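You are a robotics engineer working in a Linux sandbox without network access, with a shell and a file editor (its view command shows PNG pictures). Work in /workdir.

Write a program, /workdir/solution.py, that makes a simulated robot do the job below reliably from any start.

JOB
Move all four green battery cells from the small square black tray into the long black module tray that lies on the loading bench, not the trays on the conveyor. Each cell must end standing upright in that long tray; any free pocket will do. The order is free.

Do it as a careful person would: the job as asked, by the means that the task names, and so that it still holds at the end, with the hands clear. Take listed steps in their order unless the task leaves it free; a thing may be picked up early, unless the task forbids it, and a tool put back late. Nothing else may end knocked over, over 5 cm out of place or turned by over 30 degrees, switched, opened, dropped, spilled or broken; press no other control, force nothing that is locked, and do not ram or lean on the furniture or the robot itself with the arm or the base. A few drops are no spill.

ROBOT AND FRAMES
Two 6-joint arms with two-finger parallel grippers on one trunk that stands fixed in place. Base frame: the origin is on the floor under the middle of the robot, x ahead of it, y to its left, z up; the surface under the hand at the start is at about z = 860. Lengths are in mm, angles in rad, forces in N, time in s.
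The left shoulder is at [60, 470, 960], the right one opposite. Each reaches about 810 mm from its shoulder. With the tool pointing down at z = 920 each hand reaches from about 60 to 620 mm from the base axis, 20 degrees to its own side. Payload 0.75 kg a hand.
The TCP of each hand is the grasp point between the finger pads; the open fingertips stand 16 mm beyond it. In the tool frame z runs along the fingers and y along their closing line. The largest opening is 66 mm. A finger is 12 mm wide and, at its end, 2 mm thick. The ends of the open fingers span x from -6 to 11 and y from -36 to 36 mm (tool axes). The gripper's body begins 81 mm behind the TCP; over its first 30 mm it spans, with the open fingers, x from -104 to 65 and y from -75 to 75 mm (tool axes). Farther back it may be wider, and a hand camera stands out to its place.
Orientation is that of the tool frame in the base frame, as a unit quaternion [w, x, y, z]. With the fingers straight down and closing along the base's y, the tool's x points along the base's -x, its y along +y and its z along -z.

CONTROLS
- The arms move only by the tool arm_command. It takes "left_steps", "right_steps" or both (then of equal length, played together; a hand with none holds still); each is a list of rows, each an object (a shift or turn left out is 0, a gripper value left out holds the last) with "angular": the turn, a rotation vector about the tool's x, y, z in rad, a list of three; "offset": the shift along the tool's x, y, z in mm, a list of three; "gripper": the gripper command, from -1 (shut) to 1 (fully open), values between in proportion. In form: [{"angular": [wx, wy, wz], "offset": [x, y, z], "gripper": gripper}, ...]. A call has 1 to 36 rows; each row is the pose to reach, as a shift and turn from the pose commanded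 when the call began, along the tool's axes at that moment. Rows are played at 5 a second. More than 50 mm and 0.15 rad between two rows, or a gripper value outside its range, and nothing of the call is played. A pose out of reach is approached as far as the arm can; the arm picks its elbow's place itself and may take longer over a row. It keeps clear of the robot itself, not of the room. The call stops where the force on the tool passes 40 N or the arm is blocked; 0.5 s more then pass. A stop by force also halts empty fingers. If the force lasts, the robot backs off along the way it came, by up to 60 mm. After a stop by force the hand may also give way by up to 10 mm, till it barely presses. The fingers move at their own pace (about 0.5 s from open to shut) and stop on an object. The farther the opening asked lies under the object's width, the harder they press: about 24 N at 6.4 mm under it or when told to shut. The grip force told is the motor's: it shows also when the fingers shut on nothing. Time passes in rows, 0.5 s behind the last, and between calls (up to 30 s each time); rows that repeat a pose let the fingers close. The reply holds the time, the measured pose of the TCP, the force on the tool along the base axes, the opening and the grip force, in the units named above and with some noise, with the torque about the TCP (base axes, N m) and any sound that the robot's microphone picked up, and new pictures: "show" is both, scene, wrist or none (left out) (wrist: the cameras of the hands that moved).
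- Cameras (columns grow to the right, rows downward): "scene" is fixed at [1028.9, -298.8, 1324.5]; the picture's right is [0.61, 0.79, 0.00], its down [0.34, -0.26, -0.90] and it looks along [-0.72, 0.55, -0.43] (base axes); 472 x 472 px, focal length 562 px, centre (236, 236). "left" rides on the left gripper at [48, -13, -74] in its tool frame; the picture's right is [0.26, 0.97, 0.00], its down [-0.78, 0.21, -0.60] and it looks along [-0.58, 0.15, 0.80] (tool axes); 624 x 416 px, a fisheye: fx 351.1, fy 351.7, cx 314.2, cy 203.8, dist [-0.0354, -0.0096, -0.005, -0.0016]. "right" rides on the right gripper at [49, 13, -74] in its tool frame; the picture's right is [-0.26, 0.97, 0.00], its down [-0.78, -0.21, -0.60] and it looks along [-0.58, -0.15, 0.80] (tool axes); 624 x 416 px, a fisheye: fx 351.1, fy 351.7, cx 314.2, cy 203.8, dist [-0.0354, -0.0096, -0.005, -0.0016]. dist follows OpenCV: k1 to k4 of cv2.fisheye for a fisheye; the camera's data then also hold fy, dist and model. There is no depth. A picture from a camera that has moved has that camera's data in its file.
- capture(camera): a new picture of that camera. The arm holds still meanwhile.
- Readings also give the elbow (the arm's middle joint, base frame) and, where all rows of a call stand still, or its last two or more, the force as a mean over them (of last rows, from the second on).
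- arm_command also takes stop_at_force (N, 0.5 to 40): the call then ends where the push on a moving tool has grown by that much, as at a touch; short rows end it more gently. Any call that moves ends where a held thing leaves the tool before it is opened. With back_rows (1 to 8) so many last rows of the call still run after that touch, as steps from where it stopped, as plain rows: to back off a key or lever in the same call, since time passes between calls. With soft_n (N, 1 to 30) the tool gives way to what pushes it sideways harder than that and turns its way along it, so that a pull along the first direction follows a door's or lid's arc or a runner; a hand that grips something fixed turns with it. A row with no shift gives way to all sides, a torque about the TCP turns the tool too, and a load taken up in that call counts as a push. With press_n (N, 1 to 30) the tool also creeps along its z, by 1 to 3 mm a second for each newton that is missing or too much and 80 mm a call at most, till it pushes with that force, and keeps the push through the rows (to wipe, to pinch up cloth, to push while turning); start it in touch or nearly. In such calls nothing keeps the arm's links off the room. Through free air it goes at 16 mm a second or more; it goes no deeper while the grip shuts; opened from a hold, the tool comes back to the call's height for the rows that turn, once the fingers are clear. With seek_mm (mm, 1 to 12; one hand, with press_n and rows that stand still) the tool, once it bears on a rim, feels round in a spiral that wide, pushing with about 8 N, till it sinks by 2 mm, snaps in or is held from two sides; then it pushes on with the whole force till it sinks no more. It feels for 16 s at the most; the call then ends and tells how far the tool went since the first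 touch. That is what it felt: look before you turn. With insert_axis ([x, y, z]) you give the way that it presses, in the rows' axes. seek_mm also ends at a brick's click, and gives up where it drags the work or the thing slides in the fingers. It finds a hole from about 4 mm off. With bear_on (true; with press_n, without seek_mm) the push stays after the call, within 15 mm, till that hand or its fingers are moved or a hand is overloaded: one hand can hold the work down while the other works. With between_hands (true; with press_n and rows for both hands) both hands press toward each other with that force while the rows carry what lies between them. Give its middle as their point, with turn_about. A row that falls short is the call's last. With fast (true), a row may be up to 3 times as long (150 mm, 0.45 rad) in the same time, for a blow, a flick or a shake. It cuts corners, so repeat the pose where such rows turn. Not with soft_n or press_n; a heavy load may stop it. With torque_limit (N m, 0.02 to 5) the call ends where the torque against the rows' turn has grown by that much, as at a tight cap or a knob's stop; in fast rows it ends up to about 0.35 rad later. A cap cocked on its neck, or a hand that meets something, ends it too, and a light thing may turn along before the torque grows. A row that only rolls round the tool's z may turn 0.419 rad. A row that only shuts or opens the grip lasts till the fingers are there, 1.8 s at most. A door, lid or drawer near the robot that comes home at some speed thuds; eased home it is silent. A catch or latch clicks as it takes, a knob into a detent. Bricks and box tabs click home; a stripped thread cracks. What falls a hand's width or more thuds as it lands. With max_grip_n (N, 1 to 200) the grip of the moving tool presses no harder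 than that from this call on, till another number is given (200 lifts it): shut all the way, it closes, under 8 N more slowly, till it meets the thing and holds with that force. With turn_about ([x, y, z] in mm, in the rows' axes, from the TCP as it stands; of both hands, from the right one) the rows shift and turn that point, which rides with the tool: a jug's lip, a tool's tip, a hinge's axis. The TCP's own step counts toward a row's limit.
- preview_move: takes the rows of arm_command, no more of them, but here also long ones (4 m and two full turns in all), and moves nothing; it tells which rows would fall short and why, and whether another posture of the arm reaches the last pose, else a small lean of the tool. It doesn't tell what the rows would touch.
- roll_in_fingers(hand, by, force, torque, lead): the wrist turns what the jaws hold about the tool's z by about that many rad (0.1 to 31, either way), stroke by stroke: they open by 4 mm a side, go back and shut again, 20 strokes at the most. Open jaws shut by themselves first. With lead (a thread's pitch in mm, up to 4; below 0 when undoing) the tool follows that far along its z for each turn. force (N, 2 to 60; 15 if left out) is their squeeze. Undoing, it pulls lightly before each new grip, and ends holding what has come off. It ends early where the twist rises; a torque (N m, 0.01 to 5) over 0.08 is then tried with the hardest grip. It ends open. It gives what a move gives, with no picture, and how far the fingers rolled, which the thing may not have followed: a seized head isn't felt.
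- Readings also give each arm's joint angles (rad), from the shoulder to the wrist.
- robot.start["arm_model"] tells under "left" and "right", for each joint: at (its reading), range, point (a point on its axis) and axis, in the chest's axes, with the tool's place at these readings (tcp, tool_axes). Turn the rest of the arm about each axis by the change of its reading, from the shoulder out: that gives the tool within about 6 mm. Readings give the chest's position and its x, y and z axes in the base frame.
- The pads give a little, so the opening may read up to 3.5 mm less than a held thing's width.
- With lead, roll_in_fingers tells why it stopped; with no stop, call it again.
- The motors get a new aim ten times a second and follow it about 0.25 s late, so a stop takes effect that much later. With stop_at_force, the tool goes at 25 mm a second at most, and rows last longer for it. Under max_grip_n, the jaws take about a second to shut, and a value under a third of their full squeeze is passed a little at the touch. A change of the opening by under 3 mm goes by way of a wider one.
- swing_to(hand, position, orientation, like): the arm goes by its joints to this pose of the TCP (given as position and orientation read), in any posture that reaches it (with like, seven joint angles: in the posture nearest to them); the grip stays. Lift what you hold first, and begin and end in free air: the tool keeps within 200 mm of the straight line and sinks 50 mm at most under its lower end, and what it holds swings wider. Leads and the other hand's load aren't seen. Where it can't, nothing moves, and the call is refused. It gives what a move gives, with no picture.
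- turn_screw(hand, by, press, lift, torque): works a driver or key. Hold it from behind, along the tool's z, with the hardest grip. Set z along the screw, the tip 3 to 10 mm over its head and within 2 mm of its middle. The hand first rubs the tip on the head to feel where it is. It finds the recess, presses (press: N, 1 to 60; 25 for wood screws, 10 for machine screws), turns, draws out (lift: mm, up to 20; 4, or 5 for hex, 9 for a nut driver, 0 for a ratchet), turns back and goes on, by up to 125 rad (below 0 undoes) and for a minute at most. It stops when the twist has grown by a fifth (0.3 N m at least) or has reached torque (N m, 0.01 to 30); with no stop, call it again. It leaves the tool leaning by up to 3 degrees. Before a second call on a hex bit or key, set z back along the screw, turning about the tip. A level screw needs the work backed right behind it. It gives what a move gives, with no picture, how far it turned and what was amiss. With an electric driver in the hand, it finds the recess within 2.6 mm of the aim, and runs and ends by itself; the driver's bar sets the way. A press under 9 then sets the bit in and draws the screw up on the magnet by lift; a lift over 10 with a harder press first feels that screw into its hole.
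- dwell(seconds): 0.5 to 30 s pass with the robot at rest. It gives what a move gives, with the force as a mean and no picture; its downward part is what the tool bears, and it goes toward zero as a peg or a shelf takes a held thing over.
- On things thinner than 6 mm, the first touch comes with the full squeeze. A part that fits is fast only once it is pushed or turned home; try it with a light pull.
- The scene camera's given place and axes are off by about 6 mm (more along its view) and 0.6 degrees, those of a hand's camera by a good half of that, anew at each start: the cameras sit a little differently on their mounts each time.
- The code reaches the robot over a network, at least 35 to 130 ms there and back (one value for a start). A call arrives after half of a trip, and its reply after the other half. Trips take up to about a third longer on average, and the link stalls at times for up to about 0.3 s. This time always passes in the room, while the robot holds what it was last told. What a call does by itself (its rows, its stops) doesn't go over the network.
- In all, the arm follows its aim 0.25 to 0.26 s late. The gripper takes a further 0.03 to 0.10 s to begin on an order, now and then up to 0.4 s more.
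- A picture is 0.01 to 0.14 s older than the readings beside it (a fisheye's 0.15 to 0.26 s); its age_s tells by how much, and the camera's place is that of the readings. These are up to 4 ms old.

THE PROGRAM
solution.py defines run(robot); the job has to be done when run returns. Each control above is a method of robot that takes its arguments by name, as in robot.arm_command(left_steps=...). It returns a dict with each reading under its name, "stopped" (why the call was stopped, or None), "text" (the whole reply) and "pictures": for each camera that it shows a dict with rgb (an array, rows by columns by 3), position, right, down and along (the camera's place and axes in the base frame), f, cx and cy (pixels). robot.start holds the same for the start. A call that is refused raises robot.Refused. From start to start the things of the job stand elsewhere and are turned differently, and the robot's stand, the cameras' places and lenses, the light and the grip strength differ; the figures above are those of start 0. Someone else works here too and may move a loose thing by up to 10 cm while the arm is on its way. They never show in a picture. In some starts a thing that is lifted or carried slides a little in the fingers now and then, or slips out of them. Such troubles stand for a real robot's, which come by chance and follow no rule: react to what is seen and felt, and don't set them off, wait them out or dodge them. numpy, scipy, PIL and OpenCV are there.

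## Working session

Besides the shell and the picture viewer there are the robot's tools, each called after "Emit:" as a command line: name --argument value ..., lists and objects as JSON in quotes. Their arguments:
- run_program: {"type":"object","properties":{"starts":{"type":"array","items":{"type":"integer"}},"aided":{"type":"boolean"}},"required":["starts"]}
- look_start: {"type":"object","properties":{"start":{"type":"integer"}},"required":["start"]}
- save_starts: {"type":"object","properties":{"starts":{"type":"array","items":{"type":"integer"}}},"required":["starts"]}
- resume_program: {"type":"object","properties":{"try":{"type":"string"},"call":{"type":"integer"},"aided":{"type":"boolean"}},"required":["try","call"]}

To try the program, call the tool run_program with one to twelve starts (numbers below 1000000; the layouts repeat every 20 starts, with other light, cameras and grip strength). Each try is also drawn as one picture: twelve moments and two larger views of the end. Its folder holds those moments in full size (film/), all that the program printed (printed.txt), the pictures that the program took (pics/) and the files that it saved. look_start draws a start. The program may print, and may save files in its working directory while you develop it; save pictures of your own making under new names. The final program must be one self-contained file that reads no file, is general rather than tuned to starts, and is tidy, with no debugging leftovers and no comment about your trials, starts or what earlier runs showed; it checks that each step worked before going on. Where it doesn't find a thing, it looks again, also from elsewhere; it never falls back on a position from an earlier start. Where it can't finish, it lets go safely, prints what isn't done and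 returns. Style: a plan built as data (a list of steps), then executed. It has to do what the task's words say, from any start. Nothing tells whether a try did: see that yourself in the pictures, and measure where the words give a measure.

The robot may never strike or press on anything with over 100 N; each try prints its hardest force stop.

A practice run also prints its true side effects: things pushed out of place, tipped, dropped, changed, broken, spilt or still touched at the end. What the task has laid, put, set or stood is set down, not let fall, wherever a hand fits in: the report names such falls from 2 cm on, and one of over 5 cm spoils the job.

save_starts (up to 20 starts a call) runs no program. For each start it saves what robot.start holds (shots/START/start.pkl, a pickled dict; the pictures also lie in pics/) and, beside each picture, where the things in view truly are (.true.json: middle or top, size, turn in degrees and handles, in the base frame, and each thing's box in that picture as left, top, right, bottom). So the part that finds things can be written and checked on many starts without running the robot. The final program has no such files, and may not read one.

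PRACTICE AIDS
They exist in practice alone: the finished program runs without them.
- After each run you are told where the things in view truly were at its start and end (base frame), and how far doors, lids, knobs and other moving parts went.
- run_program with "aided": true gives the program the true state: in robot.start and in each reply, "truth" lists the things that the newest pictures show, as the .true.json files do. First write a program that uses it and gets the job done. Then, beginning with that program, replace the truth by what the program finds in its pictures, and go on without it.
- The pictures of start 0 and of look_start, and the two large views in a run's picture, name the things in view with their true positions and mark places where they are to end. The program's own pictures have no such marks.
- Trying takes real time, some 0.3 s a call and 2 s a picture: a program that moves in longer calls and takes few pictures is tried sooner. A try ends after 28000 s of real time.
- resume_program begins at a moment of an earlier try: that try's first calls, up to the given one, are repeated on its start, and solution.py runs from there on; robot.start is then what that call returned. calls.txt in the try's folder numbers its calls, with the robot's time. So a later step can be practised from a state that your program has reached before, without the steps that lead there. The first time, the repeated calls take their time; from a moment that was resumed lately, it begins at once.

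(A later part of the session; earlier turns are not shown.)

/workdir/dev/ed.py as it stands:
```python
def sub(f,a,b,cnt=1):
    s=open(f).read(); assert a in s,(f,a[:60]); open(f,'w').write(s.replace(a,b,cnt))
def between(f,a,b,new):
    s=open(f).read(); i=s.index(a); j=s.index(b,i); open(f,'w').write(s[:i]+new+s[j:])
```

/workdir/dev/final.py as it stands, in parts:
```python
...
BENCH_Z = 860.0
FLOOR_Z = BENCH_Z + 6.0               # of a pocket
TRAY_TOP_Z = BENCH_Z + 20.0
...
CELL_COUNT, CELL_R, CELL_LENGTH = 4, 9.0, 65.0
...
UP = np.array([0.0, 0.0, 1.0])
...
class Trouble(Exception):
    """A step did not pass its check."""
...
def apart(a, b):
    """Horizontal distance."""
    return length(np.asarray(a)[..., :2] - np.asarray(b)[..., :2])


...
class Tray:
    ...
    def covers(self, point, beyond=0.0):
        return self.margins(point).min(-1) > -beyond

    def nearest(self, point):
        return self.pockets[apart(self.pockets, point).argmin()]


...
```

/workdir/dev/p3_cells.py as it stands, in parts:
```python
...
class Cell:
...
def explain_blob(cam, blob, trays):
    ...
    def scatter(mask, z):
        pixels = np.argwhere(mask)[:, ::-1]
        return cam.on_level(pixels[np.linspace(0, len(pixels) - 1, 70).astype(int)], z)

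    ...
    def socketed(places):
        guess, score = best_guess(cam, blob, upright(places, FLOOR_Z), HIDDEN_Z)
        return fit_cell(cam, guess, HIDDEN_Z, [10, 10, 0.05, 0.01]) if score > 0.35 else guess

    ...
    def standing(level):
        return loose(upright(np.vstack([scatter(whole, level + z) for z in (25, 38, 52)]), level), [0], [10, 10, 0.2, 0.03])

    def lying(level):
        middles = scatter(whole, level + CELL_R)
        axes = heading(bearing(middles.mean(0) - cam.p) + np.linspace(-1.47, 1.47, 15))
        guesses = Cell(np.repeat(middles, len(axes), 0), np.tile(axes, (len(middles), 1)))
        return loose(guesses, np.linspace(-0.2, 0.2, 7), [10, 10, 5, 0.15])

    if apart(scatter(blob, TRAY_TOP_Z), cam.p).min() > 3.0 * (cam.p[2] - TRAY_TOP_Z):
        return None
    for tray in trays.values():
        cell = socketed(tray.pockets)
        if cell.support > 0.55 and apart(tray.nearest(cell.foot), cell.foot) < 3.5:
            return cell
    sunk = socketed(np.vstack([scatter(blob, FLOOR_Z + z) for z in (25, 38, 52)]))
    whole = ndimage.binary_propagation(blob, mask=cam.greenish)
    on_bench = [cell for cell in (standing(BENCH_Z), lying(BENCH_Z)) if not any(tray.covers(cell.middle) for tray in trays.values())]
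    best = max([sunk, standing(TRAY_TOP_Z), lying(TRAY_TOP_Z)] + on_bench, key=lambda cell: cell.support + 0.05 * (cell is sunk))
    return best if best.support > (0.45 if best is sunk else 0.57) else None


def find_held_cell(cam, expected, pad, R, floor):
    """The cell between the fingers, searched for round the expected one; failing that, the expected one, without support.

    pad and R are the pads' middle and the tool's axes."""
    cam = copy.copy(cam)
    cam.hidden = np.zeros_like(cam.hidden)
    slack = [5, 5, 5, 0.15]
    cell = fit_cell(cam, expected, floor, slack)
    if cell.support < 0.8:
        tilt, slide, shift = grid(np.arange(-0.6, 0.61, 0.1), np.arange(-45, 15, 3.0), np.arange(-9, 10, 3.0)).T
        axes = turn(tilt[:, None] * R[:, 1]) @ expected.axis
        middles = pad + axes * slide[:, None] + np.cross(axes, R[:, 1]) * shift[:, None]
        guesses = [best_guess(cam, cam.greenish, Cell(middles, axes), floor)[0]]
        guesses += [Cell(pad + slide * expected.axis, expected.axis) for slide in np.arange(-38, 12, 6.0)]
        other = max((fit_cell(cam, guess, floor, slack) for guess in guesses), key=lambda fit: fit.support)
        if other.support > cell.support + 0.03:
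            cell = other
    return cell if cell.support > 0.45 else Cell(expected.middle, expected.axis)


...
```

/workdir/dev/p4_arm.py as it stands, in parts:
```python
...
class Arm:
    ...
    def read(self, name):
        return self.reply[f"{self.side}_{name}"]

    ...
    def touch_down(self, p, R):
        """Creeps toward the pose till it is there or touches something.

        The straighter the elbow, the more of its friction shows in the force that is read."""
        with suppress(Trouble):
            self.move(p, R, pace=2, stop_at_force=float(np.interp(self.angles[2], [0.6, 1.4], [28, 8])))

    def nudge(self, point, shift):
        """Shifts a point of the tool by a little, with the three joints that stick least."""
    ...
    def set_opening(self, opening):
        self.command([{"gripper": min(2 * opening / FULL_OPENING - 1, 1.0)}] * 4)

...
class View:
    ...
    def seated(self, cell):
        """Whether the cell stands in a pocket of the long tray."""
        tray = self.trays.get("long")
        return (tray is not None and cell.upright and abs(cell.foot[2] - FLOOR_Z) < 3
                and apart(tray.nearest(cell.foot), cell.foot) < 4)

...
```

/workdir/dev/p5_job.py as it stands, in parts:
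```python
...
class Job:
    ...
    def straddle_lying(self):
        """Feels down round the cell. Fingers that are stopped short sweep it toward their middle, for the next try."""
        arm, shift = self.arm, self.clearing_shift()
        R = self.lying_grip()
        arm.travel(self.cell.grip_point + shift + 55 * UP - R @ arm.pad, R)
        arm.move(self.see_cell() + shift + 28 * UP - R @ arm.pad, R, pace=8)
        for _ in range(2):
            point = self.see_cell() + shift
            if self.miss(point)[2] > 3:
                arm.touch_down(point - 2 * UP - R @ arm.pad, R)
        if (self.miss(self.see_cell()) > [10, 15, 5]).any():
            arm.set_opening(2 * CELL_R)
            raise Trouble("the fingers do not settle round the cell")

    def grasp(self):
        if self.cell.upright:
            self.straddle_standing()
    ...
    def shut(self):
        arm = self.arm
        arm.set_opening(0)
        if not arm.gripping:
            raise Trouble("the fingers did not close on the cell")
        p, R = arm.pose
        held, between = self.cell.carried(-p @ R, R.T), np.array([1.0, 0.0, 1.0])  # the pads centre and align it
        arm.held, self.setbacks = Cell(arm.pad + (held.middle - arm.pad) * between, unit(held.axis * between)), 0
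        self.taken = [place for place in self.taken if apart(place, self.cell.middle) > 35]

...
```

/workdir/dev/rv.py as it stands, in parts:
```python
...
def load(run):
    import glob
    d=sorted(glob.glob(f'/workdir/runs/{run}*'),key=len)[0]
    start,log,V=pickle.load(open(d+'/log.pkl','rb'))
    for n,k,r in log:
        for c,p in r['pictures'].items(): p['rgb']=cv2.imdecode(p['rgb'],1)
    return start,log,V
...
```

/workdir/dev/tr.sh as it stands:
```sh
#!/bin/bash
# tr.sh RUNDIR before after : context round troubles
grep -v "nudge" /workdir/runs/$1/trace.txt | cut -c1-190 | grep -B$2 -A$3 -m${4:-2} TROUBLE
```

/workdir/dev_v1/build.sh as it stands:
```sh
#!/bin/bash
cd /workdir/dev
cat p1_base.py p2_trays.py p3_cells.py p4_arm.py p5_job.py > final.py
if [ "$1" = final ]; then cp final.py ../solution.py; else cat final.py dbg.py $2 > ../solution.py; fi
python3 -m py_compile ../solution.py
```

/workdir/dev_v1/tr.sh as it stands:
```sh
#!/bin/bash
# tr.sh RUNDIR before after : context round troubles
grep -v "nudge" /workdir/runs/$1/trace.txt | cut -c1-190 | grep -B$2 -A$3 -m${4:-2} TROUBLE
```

View /workdir/runs/017_start19/film.png

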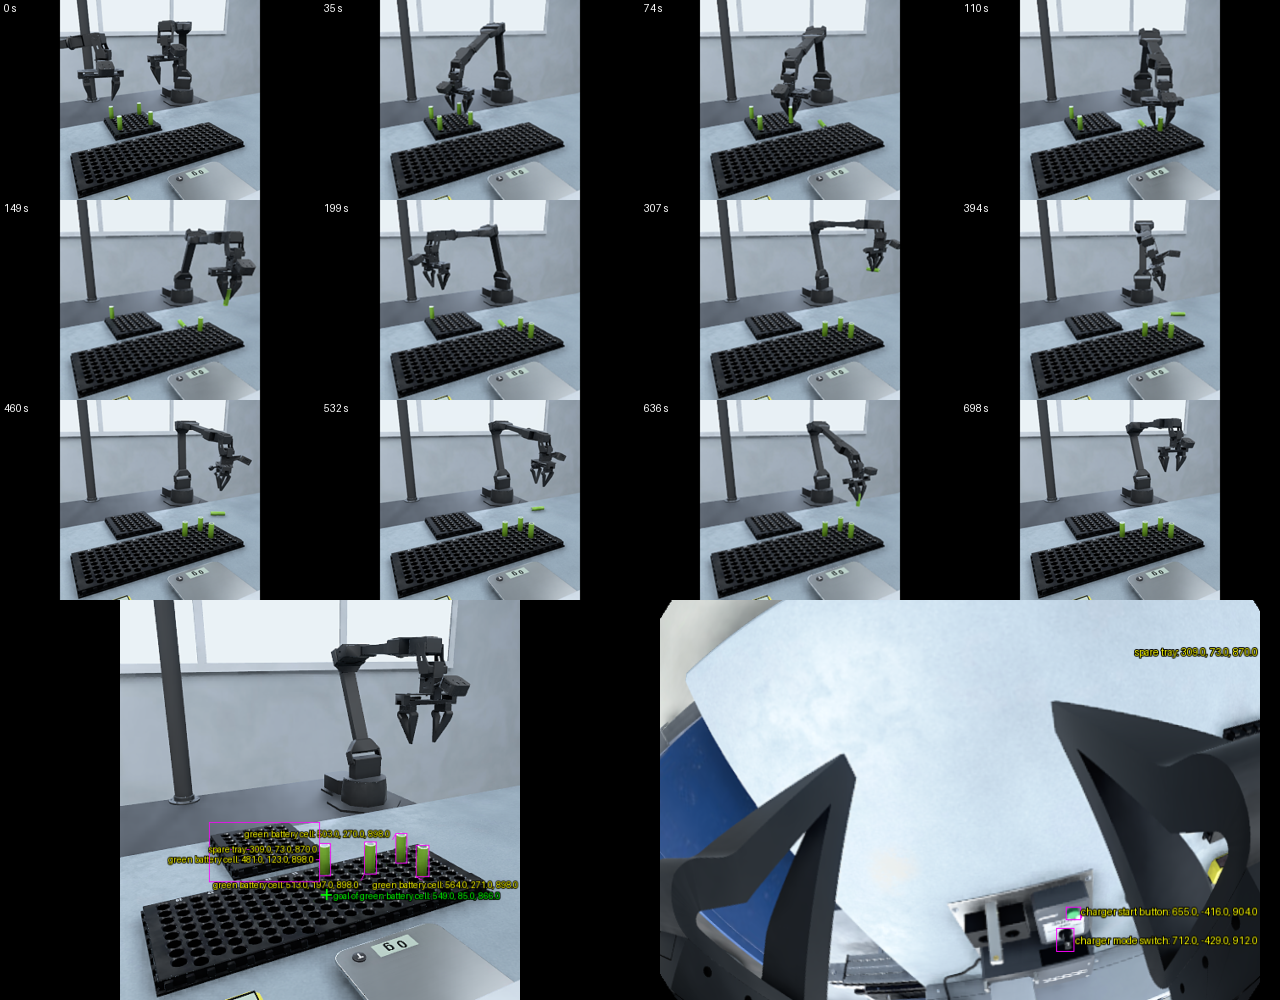

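```bash
cd /workdir/runs; sed -n '250,268p;295,313p;326,353p;366,393p' 017_start19/trace.txt | cut -c1-200; cd /workdir/dev; cat t23.py t15.py
```

```text
LIFT
  move #183 l t 291.0 [401.6 255.6 902.2] err [-1.   1.8 -3.9] rot [0.6 0.7 0.5] lean 0 F [0.4, 0.3, -10.2]
  move #184 l t 293.0 [ 400.6  257.4 1000. ] err [-0.1  1.7 -1.4] rot [ 0.1 -0.1 -0.2] lean 1 F [1.6, -0.4, -8.1]
  look #185 l 37 {'square': [311.0, 73.0]} rise -3.0 [-2.4 -2.  -0.1] held [2.4 1.6 1.4] [-57.3   0.1] 0.82
SET_DOWN
  move #187 l t 303.4 [ 315.9  444.3 1060. ] err [-1.4 -1.8  2.8] rot [-0.7 -0.5 -0.5] lean 0 F [13.6, -1.4, 4.7]
  look #188 l 27 {'square': [307.0, 74.0], 'long': [546.0, 89.0]} rise -2.5 [-2.6 -1.6 -0.1] held [1.4 0.7 2. ] [-57.3   0.1] 0.86
   even 0.7072599531615925 0.0
  move #189 l t 306.6 [ 324.8  592.9 1060. ] err [-0.3 -1.8 -2.7] rot [-0.8  0.5 -0.1] lean 0 F [-10.4, -5.6, -6.9]
  look #190 l 6 {} rise -2.5 [-2.6 -1.6 -0.1] held [1.8 0.8 2. ] [-57.3   0.2] 0.85
   even 0.28727556596409054 0.0
  move #191 l t 311.5 [ 329.2  508.8 1000. ] err [1.2 2.1 0.7] rot [ 0.4 -0.6 -0.1] lean 0 F [12.1, 3.5, 3.7]
  move #192 l t 313.3 [329.2 508.8 924.3] err [-0.7 -2.   1.5] rot [-0.2  0.1  0.1] lean 0 F [0.6, 0.7, 5.6]
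  look #193 l 0 {} rise -2.5 [-2.6 -1.6 -0.1] held [2.1 0.7 2.4] [-57.3   0.1] 0.83
  move #194 l t 315.7 [329.1 509.2 909.7] err [ 0.6 -0.9 -0.4] rot [ 0.2 -0.2 -0.4] lean 0 F [1.6, -0.1, 6.0]
LET_GO
  touch #195 [329.7 508.3 849.9] err [-1.5  1.  24.4] rot [ 0.1  0.3 -0. ] F [-2.7, 1.2, -2.4] stopped in row 21 (left hand): the force on the tool changed by as much as was asked; the commanded pose 
  touch #196 [328.2 509.3 849.9] err [-0.5 -0.1 24.2] rot [-0.2  0.1 -0.2] F [-1.8, -0.4, 2.0] stopped in row 3 (left hand): the force on the tool changed by as much as was asked; the commanded pose n
  move #198 l t 325.7 [ 327.8  509.2 1000. ] err [-0.3  0.4 -2.5] rot [-0.3  0.3 -0.2] lean 0 F [2.0, 0.2, -8.6]
FIND [322.2 504.7 878.1]
  move #217 l t 352.8 [ 281.7  499.3 1020. ] err [0.3 1.2 1.2] rot [ 0.1 -0.3 -0.5] lean 0 F [11.5, 1.5, 4.5]
  look #218 l 6 {} rise -2.5 [-2.5 -1.6 -0.1]
    cells [323.9 504.3 869. ] -0.02/0.91;
GRASP
   shift [0. 0. 0.]
LYING_GRIP
  move #219 l t 358.1 [ 308.8  430.9 1000. ] err [ 0.7 -0.9 -0.4] rot [0.3 0.  0.2] lean 20 F [-1.7, 1.8, 4.3]
  move #220 l t 359.4 [308.8 430.9 954. ] err [ 0.8 -1.   0.1] rot [0.  0.  0.1] lean 20 F [0.0, -0.8, 7.1]
  look #221 l 0 {} rise -2.5 [-2.5 -1.6 -0.1]
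    cells [321.2 506.6 868. ] 0.03/0.80;
   is_top False
  move #223 l t 363.5 [ 309.4  430.5 1000. ] err [-2.5  1.2 -0.1] rot [-0.   0.1  0.1] lean 20 F [2.2, 0.1, -7.9]
  move #224 l t 367.1 [ 324.2  514.5 1000. ] err [ 1.7 -1.7  1.3] rot [-0.5 -0.2 -0.4] lean 33 F [1.4, -0.3, 4.3]
  move #225 l t 368.9 [324.2 514.5 924.1] err [ 0.7  1.5 -0.8] rot [-0.4  0.2 -0. ] lean 33 F [0.6, 0.6, 6.4]
  look #226 l 0 {} rise -2.5 [-2.5 -1.6 -0.1]
    cells [389.5 452.6 874.1] -0.02/0.87;
!! TROUBLE the cell is no longer where it was
  move #228 l t 373.1 [ 324.9  516.3 1000. ] err [-2.3 -1.3 -0.3] rot [0.1 0.2 0.4] lean 33 F [1.0, 0.9, -8.7]
FIND [382.9 461.6 869.1]
  move #237 l t 388.8 [ 342.1  462.7 1020. ] err [-0.6 -0.2  4.4] rot [-0.1 -0.  -0.3] lean 0 F [14.4, -0.5, 4.3]
  look #238 l 4 {} rise -3.3 [-2.7 -1.4 -0.1]
    cells [382.2 457.4 869.4] -0.04/0.91;
GRASP
   shift [0. 0. 0.]
LYING_GRIP
  move #239 l t 393.8 [ 343.8  393.  1000. ] err [-0.1 -0.1 -1.6] rot [-0.  -0.3  0.2] lean 20 F [0.2, -0.1, 7.0]
  move #240 l t 394.9 [343.8 393.  954.4] err [ 0.2 -1.5  1.4] rot [ 0.   0.2 -0.1] lean 20 F [0.6, -1.7, 6.3]
  look #241 l 6 {} rise -3.3 [-2.7 -1.4 -0.1]
    cells [380.9 459.6 868.2] 0.03/0.80;
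   is_top False
  move #243 l t 399.3 [ 344.   392.7 1000. ] err [-3.   1.2 -2.1] rot [0.  0.2 0.1] lean 20 F [1.9, 0.8, -9.5]
  move #244 l t 400.9 [ 386.1  465.8 1000. ] err [ 2.  -2.  -0.1] rot [-0.2  0.3 -0.8] lean 0 F [-13.0, -0.2, -5.0]
  move #245 l t 402.5 [386.1 465.8 927.6] err [2.5 0.4 0.5] rot [-0.6 -0.4  0.1] lean 0 F [1.4, -0.8, 6.7]
  look #246 l 0 {} rise -3.3 [-2.7 -1.4 -0.1]
    cells [383.  455.3 868.6] -0.01/0.90;
  move #247 l t 405.1 [388.2 461.4 900.9] err [-1.1  0.4  1.7] rot [ 0.4 -0.   0.4] lean 0 F [1.1, 1.2, 7.2]
  look #248 l 0 {} rise -3.3 [-2.7 -1.4 -0.1]
    cells [383.1 455.3 869.3] -0.01/0.89;
  move #249 l t 410.1 [388.3 461.4 871.6] err [ 2.  -1.6  1.7] rot [-0.1  0.3 -0. ] lean 0 F [0.4, -0.9, 11.4]
  touch #249 [388.3 461.4 871.6] err [ 2.  -1.6  1.7] rot [-0.1  0.3 -0. ] F [0.4, -0.9, 11.4] None
  look #250 l 0 {} rise -3.3 [-2.7 -1.4 -0.1]
    cells [383.4 455.  869.4] -0.00/0.91;
  look #251 l 0 {} rise -3.3 [-2.7 -1.4 -0.1]
    cells [383.4 455.1 869.3] -0.00/0.91;
!! TROUBLE the left arm was stopped: stopped in row 1 (left hand): the force on the tool passed its limit at 40 N (the readings are from after the stop); the commanded pose is now the measured one
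  move #254 l t 417.2 [ 385.5  462.9 1000. ] err [-0.6  0.9 -2.3] rot [0.  0.8 0.2] lean 1 F [1.6, -0.6, -8.2]
FIND [380.1 461.1 877. ]
  move #263 l t 431.9 [ 339.2  462.2 1020. ] err [-3.2  0.7  3.5] rot [-0.5 -0.3 -0.3] lean 0 F [13.7, -1.0, 5.1]
  look #264 l 7 {} rise -2.7 [-2.7 -1.5 -0.1]
    cells [380.3 459.2 870. ] -0.05/0.91;
GRASP
   shift [0. 0. 0.]
LYING_GRIP
  move #265 l t 436.8 [ 342.3  394.7 1000. ] err [ 2.3 -0.7 -0. ] rot [0.1 0.  0.2] lean 20 F [0.8, 0.6, 7.6]
  move #266 l t 438.2 [342.3 394.7 955. ] err [-1.3  0.4  0.3] rot [-0.  -0.2  0.2] lean 20 F [0.0, -1.0, 6.4]
  look #267 l 4 {} rise -2.7 [-2.7 -1.5 -0.1]
    cells [378.4 461.6 868.5] 0.03/0.80;
   is_top False
  move #269 l t 442.4 [ 340.8  395.  1000. ] err [-1.4  1.  -1.7] rot [ 0.3  0.5 -0. ] lean 20 F [1.6, -0.4, -8.2]
  move #270 l t 444.0 [ 383.5  467.8 1000. ] err [-1.6 -0.7  1.3] rot [-0.3  0.2 -0.3] lean 0 F [-12.2, -1.9, -5.0]
  move #271 l t 445.5 [383.5 467.8 927.9] err [ 3.7 -1.   1.2] rot [-0.2 -0.3  0.5] lean 0 F [0.7, 1.0, 6.4]
  look #272 l 0 {} rise -2.7 [-2.7 -1.5 -0.1]
    cells [380.7 456.9 869.2] -0.01/0.90;
  move #273 l t 448.2 [385.8 463.  901.5] err [1.2 1.5 0.9] rot [-0.2 -0.2 -0.1] lean 0 F [1.5, -0.3, 6.8]
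  look #274 l 0 {} rise -2.7 [-2.7 -1.5 -0.1]
    cells [381.  457.2 869.7] -0.01/0.91;
  move #275 l t 453.0 [386.1 463.4 872. ] err [-0.2 -0.7  1.7] rot [ 0.   0.1 -0.1] lean 0 F [3.1, 1.4, 11.7]
  touch #275 [386.1 463.4 872. ] err [-0.2 -0.7  1.7] rot [ 0.   0.1 -0.1] F [3.1, 1.4, 11.7] None
  look #276 l 0 {} rise -2.7 [-2.7 -1.5 -0.1]
    cells [381.1 457.1 869.7] 0.00/0.91;
  look #277 l 0 {} rise -2.7 [-2.7 -1.5 -0.1]
    cells [381.2 457.1 869.8] 0.00/0.91;
!! TROUBLE the left arm was stopped: stopped in row 1 (left hand): the force on the tool passed its limit at 40 N (the readings are from after the stop); the commanded pose is now the measured one
  move #280 l t 459.9 [ 382.2  464.3 1000. ] err [-0.3  1.  -3.3] rot [ 0.1  0.9 -0. ] lean 1 F [1.0, 1.0, -8.3]
exec(open('/workdir/dev/replay.py').read().split("def one")[0])
_f=fit_cell
def fit_cell(cam,g,floor,slack):
    r=_f(cam,g,floor,slack); print('   fit',g.middle,g.axis,'->',r.middle,r.axis,round(r.support,2)); return r
ims=[]
for a in sys.argv[1:]:
    run,n=a.split(':'); n=int(n)
    start,log,V=load(run)
    v=[v for v in V if v[0]==n][0]
    cam,rgb,trays,held=viewcam(start,log,v); print(a,cam.p,list(trays))
    find_cells(cam,trays,held)
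exec(open('/workdir/dev/replay.py').read().split("def one")[0])
ims=[]
for a in sys.argv[1:]:
    run,n=a.split(':'); n=int(n)
    start,log,V=load(run)
    v=[v for v in V if v[0]==n][0]
    cam,rgb,trays,held=viewcam(start,log,v)
    im=gam(rgb).copy()
    cs,_=cv2.findContours(cam.green.astype(np.uint8),cv2.RETR_LIST,cv2.CHAIN_APPROX_NONE); cv2.drawContours(im,cs,-1,(255,0,255),1)
    for c in find_cells(cam,trays,held): draw(im,cam,c)
    cv2.putText(im,a,(5,25),0,0.7,(255,0,255),2); ims.append(im)
while len(ims)%2: ims.append(ims[0]*0)
save('rv.png',np.vstack([np.hstack(ims[i:i+2]) for i in range(0,len(ims),2)]))
```

```bash
cd /workdir/dev; export OMP_NUM_THREADS=1 OPENBLAS_NUM_THREADS=1; python3 t23.py 017_start19:72 017_start19:120; python3 t15.py 017_start19:72 017_start19:120 017_start19:221 017_start19:226 017_start19:251 017_start19:277; python3 - <<'EOF'
import pickle
start,log,V=pickle.load(open('/workdir/runs/017_start19/log.pkl','rb'))
for i in (250,251,252,277,278,300,301,302,303):
    n,k,r=log[i]; print(i+1,n,str(k)[:100],r['left_position'],r['left_wrist_force'],r['left_grip_width'],r['left_grasp_force'],r['stopped'])
EOF
sed -n '420,433p' ../runs/017_start19/trace.txt | cut -c1-200
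```

```text
017_start19:72 [ 420.83  297.43 1089.15] ['long']
   fit [501.09 276.92 898.5 ] [0. 0. 1.] -> [501.33 276.93 898.51] [ 0.01 -0.02  1.  ] 0.51
   fit [499.55 277.89 898.5 ] [0. 0. 1.] -> [501.34 276.93 898.51] [ 0.01 -0.02  1.  ] 0.49
   fit [504.21 275.83 892.5 ] [0. 0. 1.] -> [505.67 276.27 892.57] [-0.04 -0.02  1.  ] 0.44
   fit [510.02 274.33 892.5 ] [0. 0. 1.] -> [506.29 276.16 892.58] [-0.02 -0.02  1.  ] 0.48
   fit [499.37 277.08 892.5 ] [0. 0. 1.] -> [505.63 276.27 892.57] [-0.04 -0.02  1.  ] 0.43
   fit [513.01 264.01 869.  ] [ 0.51 -0.86  0.  ] -> [513.01 264.01 869.  ] [ 0.51 -0.86  0.  ] 0.0
   fit [516.1  258.87 869.  ] [ 0.51 -0.86  0.  ] -> [516.1  258.87 869.  ] [ 0.51 -0.86  0.  ] 0.0
   fit [510.44 268.3  869.  ] [ 0.51 -0.86  0.  ] -> [510.44 268.3  869.  ] [ 0.51 -0.86  0.  ] 0.0
   fit [496.79 277.09 912.5 ] [0. 0. 1.] -> [497.53 277.54 912.45] [-0.06  0.01  1.  ] 0.62
   fit [502.58 275.54 912.5 ] [0. 0. 1.] -> [499.61 277.1  912.57] [0.02 0.01 1.  ] 0.44
   fit [491.96 278.39 912.5 ] [0. 0. 1.] -> [493.29 278.72 912.33] [ 0.05 -0.01  1.  ] 0.56
   fit [507.36 260.79 889.  ] [ 0.46 -0.89  0.  ] -> [507.77 252.85 889.15] [ 0.32 -0.93  0.16] 0.18
   fit [510.15 255.48 889.  ] [ 0.46 -0.89  0.  ] -> [510.15 255.48 889.  ] [ 0.46 -0.89  0.  ] 0.0
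   fit [505.04 265.22 889.  ] [ 0.46 -0.89  0.  ] -> [505.04 265.22 889.  ] [ 0.46 -0.89  0.  ] 0.0
   fit [427.35 250.07 898.5 ] [0. 0. 1.] -> [427.35 250.07 898.5 ] [0. 0. 1.] 0.0
   fit [428.93 254.2  892.5 ] [0. 0. 1.] -> [426.54 254.27 892.49] [-0.12  0.07  0.99] 0.57
   fit [430.04 248.31 892.5 ] [0. 0. 1.] -> [426.19 250.82 892.5 ] [-0.12 -0.04  0.99] 0.38
   fit [428.01 259.12 892.5 ] [0. 0. 1.] -> [427.74 259.44 892.5 ] [-0.09  0.    1.  ] 0.39
   fit [420.07 241.8  869.  ] [-0.56 -0.83  0.  ] -> [420.07 241.8  869.  ] [-0.56 -0.83  0.  ] 0.0
   fit [416.73 236.81 869.  ] [-0.56 -0.83  0.  ] -> [416.73 236.81 869.  ] [-0.56 -0.83  0.  ] 0.0
   fit [422.85 245.96 869.  ] [-0.56 -0.83  0.  ] -> [422.85 245.96 869.  ] [-0.56 -0.83  0.  ] 0.0
   fit [427.22 257.39 912.5 ] [0. 0. 1.] -> [424.82 258.19 912.49] [-0.12  0.09  0.99] 0.49
   fit [428.16 251.46 912.5 ] [0. 0. 1.] -> [430.54 254.19 912.5 ] [ 0.03 -0.02  1.  ] 0.24
   fit [426.43 262.32 912.5 ] [0. 0. 1.] -> [425.48 259.82 912.5 ] [-0.11  0.04  0.99] 0.44
017_start19:120 [ 480.26  296.39 1089.62] ['long']
   fit [563.39 277.21 898.5 ] [0. 0. 1.] -> [563.46 277.37 898.51] [ 0.01 -0.02  1.  ] 0.54
   fit [562.85 277.97 898.5 ] [0. 0. 1.] -> [563.47 277.36 898.51] [ 0.01 -0.02  1.  ] 0.54
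   fit [565.52 275.37 892.5 ] [0. 0. 1.] -> [567.7  276.87 892.59] [-0.05 -0.01  1.  ] 0.42
   fit [571.35 273.93 892.5 ] [0. 0. 1.] -> [567.95 276.81 892.61] [-0.04 -0.01  1.  ] 0.45
   fit [560.67 276.57 892.5 ] [0. 0. 1.] -> [566.42 275.46 892.56] [-0.02  0.02  1.  ] 0.36
   fit [578.84 256.19 869.  ] [ 0.42 -0.91  0.  ] -> [578.84 256.19 869.  ] [ 0.42 -0.91  0.  ] 0.0
   fit [581.36 250.75 869.  ] [ 0.42 -0.91  0.  ] -> [581.36 250.75 869.  ] [ 0.42 -0.91  0.  ] 0.0
   fit [576.74 260.73 869.  ] [ 0.42 -0.91  0.  ] -> [575.36 258.02 871.39] [ 0.41 -0.91 -0.01] 0.2
   fit [561.56 276.44 912.5 ] [0. 0. 1.] -> [562.02 277.8  912.56] [0.02 0.02 1.  ] 0.4
   fit [567.39 275.01 912.5 ] [0. 0. 1.] -> [563.12 277.77 912.54] [0.05 0.03 1.  ] 0.41
   fit [556.71 277.63 912.5 ] [0. 0. 1.] -> [559.25 278.07 912.47] [-0.08  0.01  1.  ] 0.62
   fit [568.76 260.46 889.  ] [ 0.48 -0.88  0.  ] -> [568.76 260.46 889.  ] [ 0.48 -0.88  0.  ] 0.0
   fit [571.64 255.19 889.  ] [ 0.48 -0.88  0.  ] -> [571.64 255.19 889.  ] [ 0.48 -0.88  0.  ] 0.0
   fit [566.36 264.84 889.  ] [ 0.48 -0.88  0.  ] -> [566.36 264.84 889.  ] [ 0.48 -0.88  0.  ] 0.0
   fit [501.59 277.62 898.5 ] [0. 0. 1.] -> [501.48 277.8  898.51] [ 0.02 -0.03  1.  ] 0.41
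   fit [491.67 273.81 898.5 ] [0. 0. 1.] -> [491.67 273.81 898.5 ] [0. 0. 1.] 0.0
   fit [500.24 278.46 892.5 ] [0. 0. 1.] -> [502.54 277.24 892.55] [ 0.   -0.02  1.  ] 0.36
   fit [504.7  274.45 892.5 ] [0. 0. 1.] -> [502.51 277.22 892.54] [ 0.   -0.02  1.  ] 0.36
   fit [496.52 281.8  892.5 ] [0. 0. 1.] -> [500.24 279.19 892.49] [-0.05  0.05  1.  ] 0.6
   fit [487.66 266.67 869.  ] [0.78 0.63 0.  ] -> [487.66 266.67 869.  ] [0.78 0.63 0.  ] 0.0
   fit [492.33 270.43 869.  ] [0.78 0.63 0.  ] -> [492.33 270.43 869.  ] [0.78 0.63 0.  ] 0.0
   fit [483.77 263.53 869.  ] [0.78 0.63 0.  ] -> [483.77 263.53 869.  ] [0.78 0.63 0.  ] 0.0
   fit [500.68 277.58 912.5 ] [0. 0. 1.] -> [500.87 278.63 912.46] [ 0. -0.  1.] 0.54
   fit [505.09 273.52 912.5 ] [0. 0. 1.] -> [500.39 278.23 912.54] [-0.01 -0.01  1.  ] 0.57
   fit [497.   280.97 912.5 ] [0. 0. 1.] -> [499.99 278.96 912.55] [-0.02  0.01  1.  ] 0.66
   fit [485.1  273.79 889.  ] [0.89 0.45 0.  ] -> [485.1  273.79 889.  ] [0.89 0.45 0.  ] 0.0
   fit [490.45 276.5  889.  ] [0.89 0.45 0.  ] -> [490.45 276.5  889.  ] [0.89 0.45 0.  ] 0.0
   fit [480.64 271.54 889.  ] [0.89 0.45 0.  ] -> [480.64 271.54 889.  ] [0.89 0.45 0.  ] 0.0
251 arm_command {'left_steps': [{'offset': [0, 0, 0]}], 'show': 'wrist'} [390.3, 459.9, 876.7] [-0.8, -2.0, 11.4] 37.7 0.2 None
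252 arm_command {'left_steps': [{'gripper': -1.0}, {'gripper': -1.0}, {'gripper': -1.0}, {'gripper': -1.0}]} [386.6, 462.8, 876.3] [-1.3, -1.2, -2.8] 16.9 28.2 stopped in row 1 (left hand): the force on the tool passed its limit at 40 N (the readings are from after the stop); the commanded pose is now the measured one
253 arm_command {'left_steps': [{'gripper': 0.1515151515151516}, {'gripper': 0.1515151515151516}, {'gripper': 0.1515 [385.5, 462.9, 876.5] [1.2, -0.7, 0.6] 38.0 0.2 None
278 arm_command {'left_steps': [{'gripper': -1.0}, {'gripper': -1.0}, {'gripper': -1.0}, {'gripper': -1.0}]} [383.1, 464.9, 876.2] [-0.6, -0.2, 0.5] 16.9 28.2 stopped in row 1 (left hand): the force on the tool passed its limit at 40 N (the readings are from after the stop); the commanded pose is now the measured one
279 arm_command {'left_steps': [{'gripper': 0.1515151515151516}, {'gripper': 0.1515151515151516}, {'gripper': 0.1515 [382.2, 464.3, 876.3] [-0.3, -1.6, -0.1] 38.2 0.0 None
301 arm_command {'left_steps': [{'offset': [-0.11777227515947643, 0.1001411103162159, 1.8896228880262675], 'angular' [381.5, 466.4, 876.8] [-2.7, -0.3, 9.6] 38.0 0.1 None
302 arm_command {'left_steps': [{'offset': [0, 0, 0]}], 'show': 'wrist'} [381.5, 466.4, 876.7] [-3.5, 0.4, 8.5] 38.0 0.1 None
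303 arm_command {'left_steps': [{'offset': [0, 0, 0]}], 'show': 'wrist'} [381.5, 466.4, 876.7] [-3.2, 0.9, 10.0] 38.0 0.1 None
304 arm_command {'left_steps': [{'gripper': -1.0}, {'gripper': -1.0}, {'gripper': -1.0}, {'gripper': -1.0}]} [377.7, 468.8, 876.1] [-4.5, 3.1, 17.1] 17.2 28.0 None
  move #297 l t 488.0 [379.4 470.8 928.4] err [2.1 1.3 3.5] rot [ 0.  -0.4  0. ] lean 0 F [2.1, 1.3, 5.8]
  look #298 l 0 {} rise -2.1 [-2.6 -1.3 -0.1]
    cells [376.4 459.8 870. ] -0.02/0.89;
  move #299 l t 490.6 [381.6 466.  902.3] err [ 0.8  0.8 -0.2] rot [-0.3 -0.2  0.3] lean 0 F [1.3, 1.1, 6.2]
  look #300 l 0 {} rise -2.1 [-2.6 -1.3 -0.1]
    cells [376.7 459.7 870.7] -0.01/0.91;
  move #301 l t 495.3 [381.8 465.8 872.9] err [-0.3  0.6  1.8] rot [-0.2 -0.1  0. ] lean 0 F [-2.7, -0.3, 9.6]
  touch #301 [381.8 465.8 872.9] err [-0.3  0.6  1.8] rot [-0.2 -0.1  0. ] F [-2.7, -0.3, 9.6] None
  look #302 l 0 {} rise -2.1 [-2.6 -1.3 -0.1]
    cells [377.1 459.7 870.8] -0.01/0.91;
  look #303 l 0 {} rise -2.1 [-2.6 -1.3 -0.1]
    cells [377.1 459.7 870.8] -0.01/0.91;
LIFT
  move #305 l t 501.1 [377.7 468.8 899. ] err [ 0.4 -2.5 -3.7] rot [-0.2 -0.3 -0.1] lean 1 F [0.7, -1.8, -10.2]
```

View /workdir/pics/rv.png

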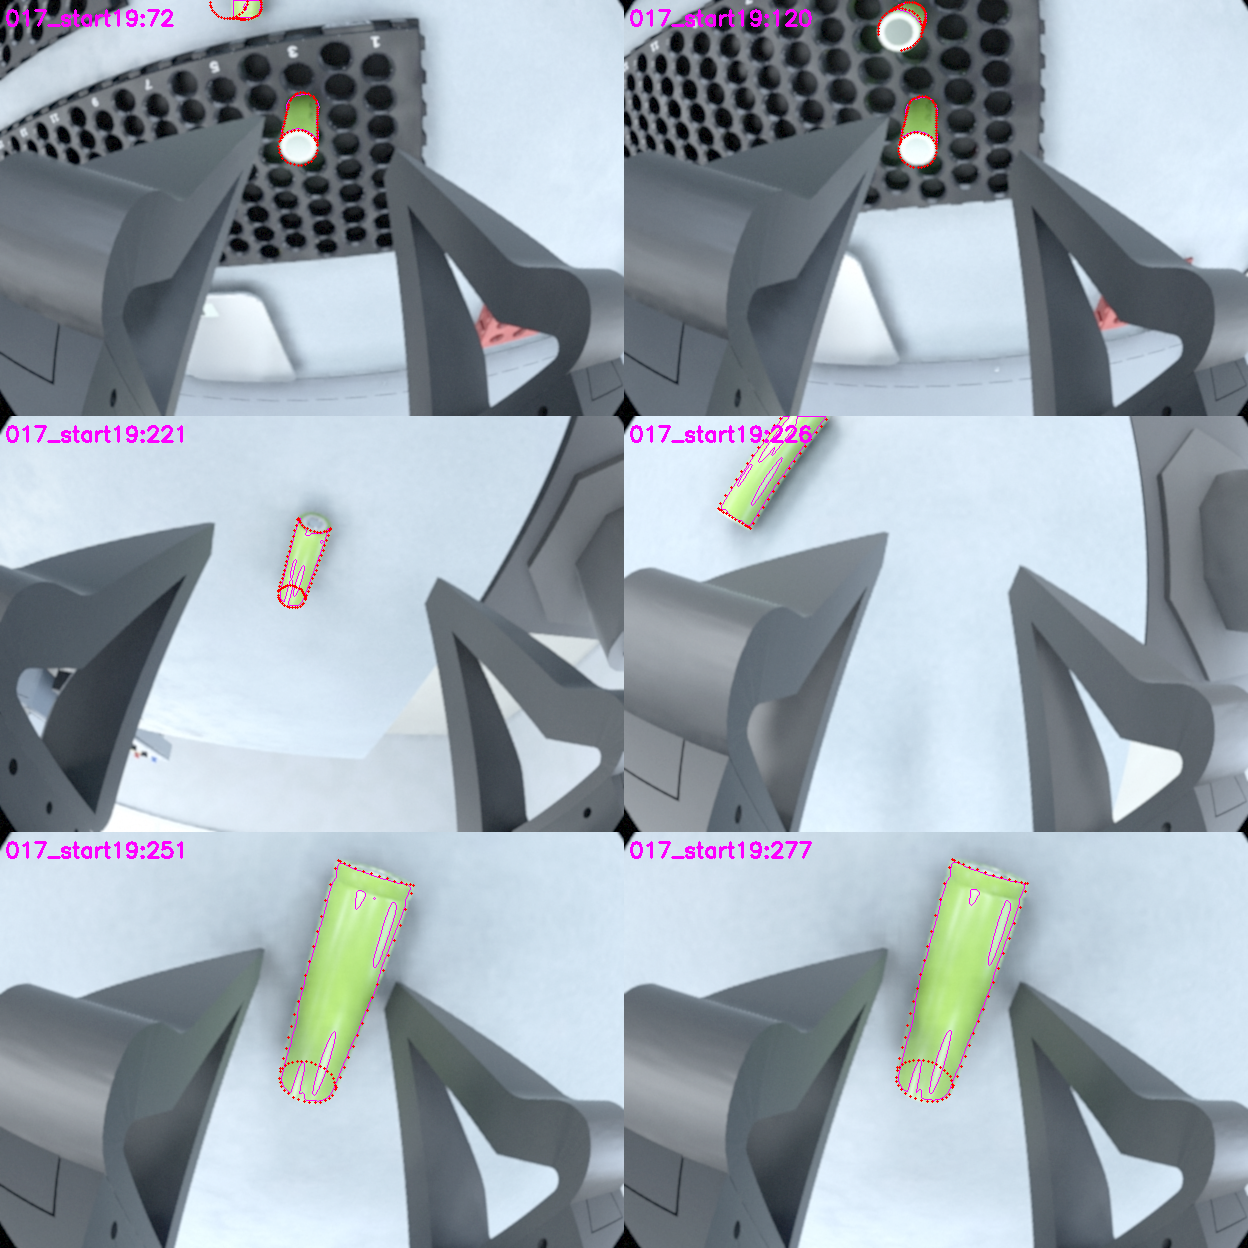

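```bash
cd /workdir/dev; ./tr.sh 017_start16 12 8 2 | tail -24; echo; ./tr.sh 017_start17 14 8 2 | tail -26; grep -h "touch #" ../runs/017_start9/trace.txt | cut -c1-150; cat rp2.py; cat replay.py | head -60
```

```text
  look #29 l 122 {'long': [618.0, 56.0], 'square': [411.0, 61.0]} rise -2.0 [ 3.7  0.3 -0. ]
    cells [359.8 139.3 893.9] -0.14/0.87; [456.1  -1.4 898.5] 1.00/0.87; [332.8   0.1 898.5] 1.00/0.87; [467.7 121.7 898.5] 1.00/0.74;
--
  move #176 l t 262.6 [284.1 129.8 977.2] err [-0.8 -0.6  2.4] rot [-0.1 -0.1 -0.1] lean 20 F [0.5, -2.8, 7.4]
  look #177 l 28 {'square': [406.0, 56.0]} rise -7.7 [ 4.1  0.5 -0.2]
    cells [358.3 135.4 890.6] -0.03/0.85; [562.2 232.3 898.5] 1.00/0.68; [567.1 156.6 898.5] 1.00/0.72; [624.2 229.1 898.5] 1.00/0.67;
   is_top True
  move #179 l t 267.3 [ 283.3  129.3 1000. ] err [-0.4  2.4 -2.8] rot [0.6 0.2 0.2] lean 19 F [0.5, 0.4, -9.8]
  move #181 l t 276.7 [ 355.3  134.7 1000. ] err [ 0.1 -0.3 -0.2] rot [-0.2  0.4 -0. ] lean 0 F [-13.5, 16.2, -7.7]
  move #182 l t 278.0 [355.3 134.7 952.3] err [ 1.5 -1.   3.5] rot [-0.4 -0.3 -0.2] lean 0 F [3.7, -2.0, 7.9]
  look #183 l 31 {'square': [400.0, 61.0]} rise -1.9 [ 4.   0.2 -0.2]
    cells [354.5 141.6 892.6] -0.07/0.88;
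  move #184 l t 281.3 [351.5 140.9 927.1] err [ 0.6 -1.1  0.7] rot [-0.3 -0.3 -0.2] lean 0 F [3.0, -2.5, 6.1]
  look #185 l 28 {'square': [399.0, 60.0]} rise -1.6 [ 4.   0.1 -0.2]
    cells
!! TROUBLE the cell is no longer where it was
  move #187 l t 285.5 [ 351.8  140.1 1000. ] err [ 0.2  0.2 -6.8] rot [0.7 0.6 0.4] lean 0 F [-1.2, 1.3, -8.9]
PLAN
SURVEY
  move #189 l t 291.8 [ 354.5  188.4 1060. ] err [-2.   0.2  2.5] rot [-0.2  0.2 -0.1] lean 0 F [-0.7, -0.1, -10.4]
  look #190 l 83 {'long': [618.0, 57.0], 'square': [407.0, 64.0]} rise -2.8 [ 3.7  0.3 -0.2]
    cells [441.9 123.6 900.1] -0.10/0.85;
  move #191 l t 295.2 [ 490.8  233.8 1060. ] err [-0.  -1.1  1.7] rot [-0.4  0.2 -0.2] lean 0 F [-23.5, 13.7, -12.5]
  look #192 l 72 {'long': [616.0, 61.0], 'square': [406.0, 65.0]} rise -1.1 [ 3.6  0.3 -0.2]

  look #46 l 106 {'long': [498.0, 102.0], 'square': [273.0, 63.0]} rise -12.8 [-2.4  1.  -0. ]
    cells [369.9 247.2 877.9] -0.09/0.86; [323.4   4.6 898.5] 1.00/0.87; [202.3 120.9 898.5] 1.00/0.71;
--
  move #184 l t 299.0 [381.7 238.8 905.4] err [ 1.7 -1.4  0.3] rot [-0.1  0.1  0. ] lean 0 F [2.8, -1.7, 7.0]
  look #185 l 9 {'long': [514.0, 87.0]} rise -12.9 [-1.8  1.   0.6]
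    cells [390.5 235.8 869.1] -0.03/0.89; [515.1 274.3 898.5] 1.00/0.58;
  move #186 l t 304.1 [380.4 239.6 875. ] err [-0.8 -0.2 -0.3] rot [-0.1 -0.3 -0.1] lean 0 F [3.4, -1.4, 6.7]
  touch #186 [380.4 239.6 875. ] err [-0.8 -0.2 -0.3] rot [-0.1 -0.3 -0.1] F [3.4, -1.4, 6.7] None
  look #187 l 3 {} rise -12.9 [-1.8  1.   0.6]
    cells [391.  236.5 869.5] -0.02/0.86;
  look #188 l 3 {} rise -12.9 [-1.8  1.   0.6]
    cells [390.6 236.5 869.4] -0.02/0.86;
LIFT
  move #190 l t 310.2 [379.3 239.6 898.9] err [-1.8  1.5 -4.5] rot [ 0.5  0.5 -0.1] lean 0 F [-2.2, 0.9, -10.5]
  move #191 l t 312.4 [ 377.5  241.1 1000. ] err [ 0.1 -0.2  0.9] rot [-0.2  0.1 -0.1] lean 0 F [-0.6, 0.9, -9.7]
  look #192 l 25 {'long': [511.0, 85.0]} rise -12.8 [-1.9  1.1  0.5] held [ 1.9 -1.  -1.3] [-57.3   0.1] 0.83
SET_DOWN
!! TROUBLE the left arm was stopped: stopped in row 24 (left hand): the held thing left the tool; the commanded pose is now the measured one
PLAN
SURVEY
  move #196 l t 322.0 [ 259.7  438.5 1060. ] err [ 4.  -0.2 -1.3] rot [ 0.  -0.1  0.4] lean 0 F [10.4, -1.3, 5.5]
  look #197 l 5 {} rise -12.8 [-1.9  1.1  0.5]
    cells [255.6 422.1 871.9] -0.08/0.90;
  move #198 l t 325.5 [ 373.6  321.4 1060. ] err [-2.4  1.  -4.3] rot [ 0.6  0.8 -0. ] lean 0 F [-12.8, 6.3, -8.9]
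  look #199 l 64 {'long': [509.0, 90.0], 'square': [282.0, 57.0]} rise -12.1 [-2.7  1.2  0.5]
    cells [513.1 275.3 898.5] 1.00/0.85; [451.3 271.8 898.5] 1.00/0.83;
  touch #182 [ 544.1 -295.   892.3] err [1.3 0.9 3. ] rot [ 0.1 -0.6  0.2] F [7.5, 1.9, 5.2] None
  touch #196 [ 327.  -502.5  859.9] err [-0.2  0.2 22.3] rot [-0.1 -0.2 -0. ] F [2.7, -1.6, -0.4] stopped in row 23 (right hand): the force on the too
  touch #197 [ 326.8 -502.3  860. ] err [-0.3  0.2 22.2] rot [-0. -0. -0.] F [-0.2, -0.8, 3.2] stopped in row 3 (right hand): the force on the tool ch
  touch #219 [ 334.2 -511.1  870.4] err [ 0.7 -0.7  4. ] rot [-0.2 -0.1  0.2] F [4.6, -4.4, 1.4] stopped in row 15 (right hand): the force on the tool
  touch #230 [ 326.6 -494.4  881.5] err [ 0.6 -0.9  1.8] rot [ 0.3 -0.4  0.4] F [1.0, 2.4, 6.7] None
  touch #231 [ 327.2 -495.3  881.5] err [ 0.2 -0.2  1.5] rot [-0.2 -0.2 -0.1] F [-2.9, -0.4, 12.0] None
# every view with an empty hand: count cells by kind and support
exec(open('/workdir/dev/replay.py').read().split("def one")[0])
def one(d):
    start,log,V=load(d.split('/')[-1]); out=[]; t=time.process_time()
    for v in V:
        if v[0]==0 or v[7] is not None: continue
        cam,rgb,trays,held=viewcam(start,log,v)
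        for c in find_cells(cam,trays,held): out.append((d[-11:],v[0],*c.middle,c.axis[2],c.support,apart(c.middle,cam.p)))
    return out,time.process_time()-t
if __name__=='__main__':
    ds=[d for a in sys.argv[2:] for d in sorted(glob.glob('/workdir/runs/'+a+'*'))]
    R=mp.Pool(2).map(one,ds,1); L=[r for x in R for r in x[0]]; pickle.dump(L,open(sys.argv[1],'wb'))
    A=np.array([l[2:] for l in L]); up=A[:,3]>0.9
    for name,k in (('socketed',up&(abs(A[:,2]-898.5)<2)),('bench',up&(A[:,2]<895)),('on top',up&(A[:,2]>905)),('lying',~up)):
        print(name,k.sum(),'near',(k&(A[:,5]<130)).sum(),'support>0.7',(k&(A[:,4]>0.7)).sum(),'mean %.3f'%A[k,4].mean())
    print('cpu',sum(x[1] for x in R))
# replay find_cells over logged views; list all that are not seated cells
exec(open('/workdir/dev/rv.py').read().split("if __name__")[0])
import glob,multiprocessing as mp
def viewcam(start,log,v):
    cam,rgb,r=camof(start,log,v); (p,R),fo,side=v[4],v[5],v[1]
    for s in (-1,1): cam.cover(cam.hidden,p+((FINGER_HULL+[0,r[side+'_grip_width']/2,0])*[1,s,1]+fo)@R.T,2 if fo.any() else 8)
    return cam,rgb,{k:Tray(k,*t) for k,t in v[6].items()},(Cell(*v[7]) if v[7] else None)
def one(d):
    start,log,V=load(d.split('/')[-1]); out=[]; n=0
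    for v in V:
        if v[4][0][2]<985 or v[0]==0: continue
        cam,rgb,trays,held=viewcam(start,log,v)
        for c in find_cells(cam,trays,held):
            if c.upright and abs(c.foot[2]-FLOOR_Z)<3 and any(apart(t.nearest(c.foot),c.foot)<4 for t in trays.values()): n+=1
            else: out.append('%s #%d %s %.2f/%.2f d%.0f %s'%(d[-11:],v[0],c.middle.round(),c.axis[2],c.support,apart(c.middle,cam.p),list(trays)))
    return n,out
if __name__=='__main__':
    ds=[d for a in sys.argv[1:] for d in sorted(glob.glob('/workdir/runs/'+a+'*'))]
    R=mp.Pool(2).map(one,ds,1)
    print('seated',sum(r[0] for r in R),'other',sum(len(r[1]) for r in R))
    for r in R:
        for l in r[1]: print(l)
```

```bash
cd /workdir/dev; export OMP_NUM_THREADS=1 OPENBLAS_NUM_THREADS=1; ./build.sh dbg; python3 rp2.py a.pkl 017 016; python3 - <<'EOF'
from ed import *
between('p3_cells.py','''    for tray in trays.values():
        cell = socketed(tray.pockets)
''','''def find_held_cell''','''    seated = []
    for tray in trays.values():
        cell = socketed(tray.pockets)
        if cell.support > 0.3 and apart(tray.nearest(cell.foot), cell.foot) < 3.5:
            if cell.support > 0.55:
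                return cell
            seated.append(cell)
    sunk = socketed(np.vstack([scatter(blob, FLOOR_Z + z) for z in (25, 38, 52)]))
    whole = ndimage.binary_propagation(blob, mask=cam.greenish)
    on_bench = [cell for cell in (standing(BENCH_Z), lying(BENCH_Z))
                if not any(tray.covers(cell.middle) for tray in trays.values())]
    best = max([sunk, standing(TRAY_TOP_Z), lying(TRAY_TOP_Z), *on_bench],
               key=lambda cell: cell.support + 0.05 * (cell is sunk))
    if best.support <= (0.45 if best is sunk else 0.57):
        return None
    over_pocket = (cell for cell in seated if best.upright and apart(cell.foot, best.foot) < 5)
    return next(over_pocket, best)  # a cell that stands over a pocket can only be in it


''')
sub('p5_job.py','''            arm.set_opening(2 * CELL_R)
            raise Trouble("the fingers do not settle round the cell")
''','''            arm.set_opening(2 * CELL_R)
            raise Trouble("the fingers do not settle round the cell")
        if arm.read("wrist_force")[2] > 9:
            arm.nudge(arm.pad, UP)  # fingertips that press on the ground would stick as they close
''')
sub('p5_job.py','''        arm.set_opening(0)
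        if not arm.gripping:''','''        with suppress(Trouble):
            arm.set_opening(0)
        if not arm.gripping:''')
EOF
sed -n '/^def explain_blob/,/^def find_held_cell/p' p3_cells.py | tail -28; ./build.sh dbg; python3 rp2.py b.pkl 017 016
```

```text
socketed 966 near 490 support>0.7 819 mean 0.780
bench 45 near 43 support>0.7 44 mean 0.851
on top 25 near 21 support>0.7 19 mean 0.774
lying 314 near 226 support>0.7 308 mean 0.855
cpu 185.72647058
    def lying(level):
        middles = scatter(whole, level + CELL_R)
        axes = heading(bearing(middles.mean(0) - cam.p) + np.linspace(-1.47, 1.47, 15))
        guesses = Cell(np.repeat(middles, len(axes), 0), np.tile(axes, (len(middles), 1)))
        return loose(guesses, np.linspace(-0.2, 0.2, 7), [10, 10, 5, 0.15])

    if apart(scatter(blob, TRAY_TOP_Z), cam.p).min() > 3.0 * (cam.p[2] - TRAY_TOP_Z):
        return None
    seated = []
    for tray in trays.values():
        cell = socketed(tray.pockets)
        if cell.support > 0.3 and apart(tray.nearest(cell.foot), cell.foot) < 3.5:
            if cell.support > 0.55:
                return cell
            seated.append(cell)
    sunk = socketed(np.vstack([scatter(blob, FLOOR_Z + z) for z in (25, 38, 52)]))
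    whole = ndimage.binary_propagation(blob, mask=cam.greenish)
    on_bench = [cell for cell in (standing(BENCH_Z), lying(BENCH_Z))
                if not any(tray.covers(cell.middle) for tray in trays.values())]
    best = max([sunk, standing(TRAY_TOP_Z), lying(TRAY_TOP_Z), *on_bench],
               key=lambda cell: cell.support + 0.05 * (cell is sunk))
    if best.support <= (0.45 if best is sunk else 0.57):
        return None
    over_pocket = (cell for cell in seated if best.upright and apart(cell.foot, best.foot) < 5)
    return next(over_pocket, best)  # a cell that stands over a pocket can only be in it


def find_held_cell(cam, expected, pad, R, floor):
socketed 971 near 495 support>0.7 819 mean 0.778
bench 45 near 43 support>0.7 44 mean 0.851
on top 20 near 16 support>0.7 17 mean 0.798
lying 314 near 226 support>0.7 308 mean 0.855
cpu 167.923046083
```

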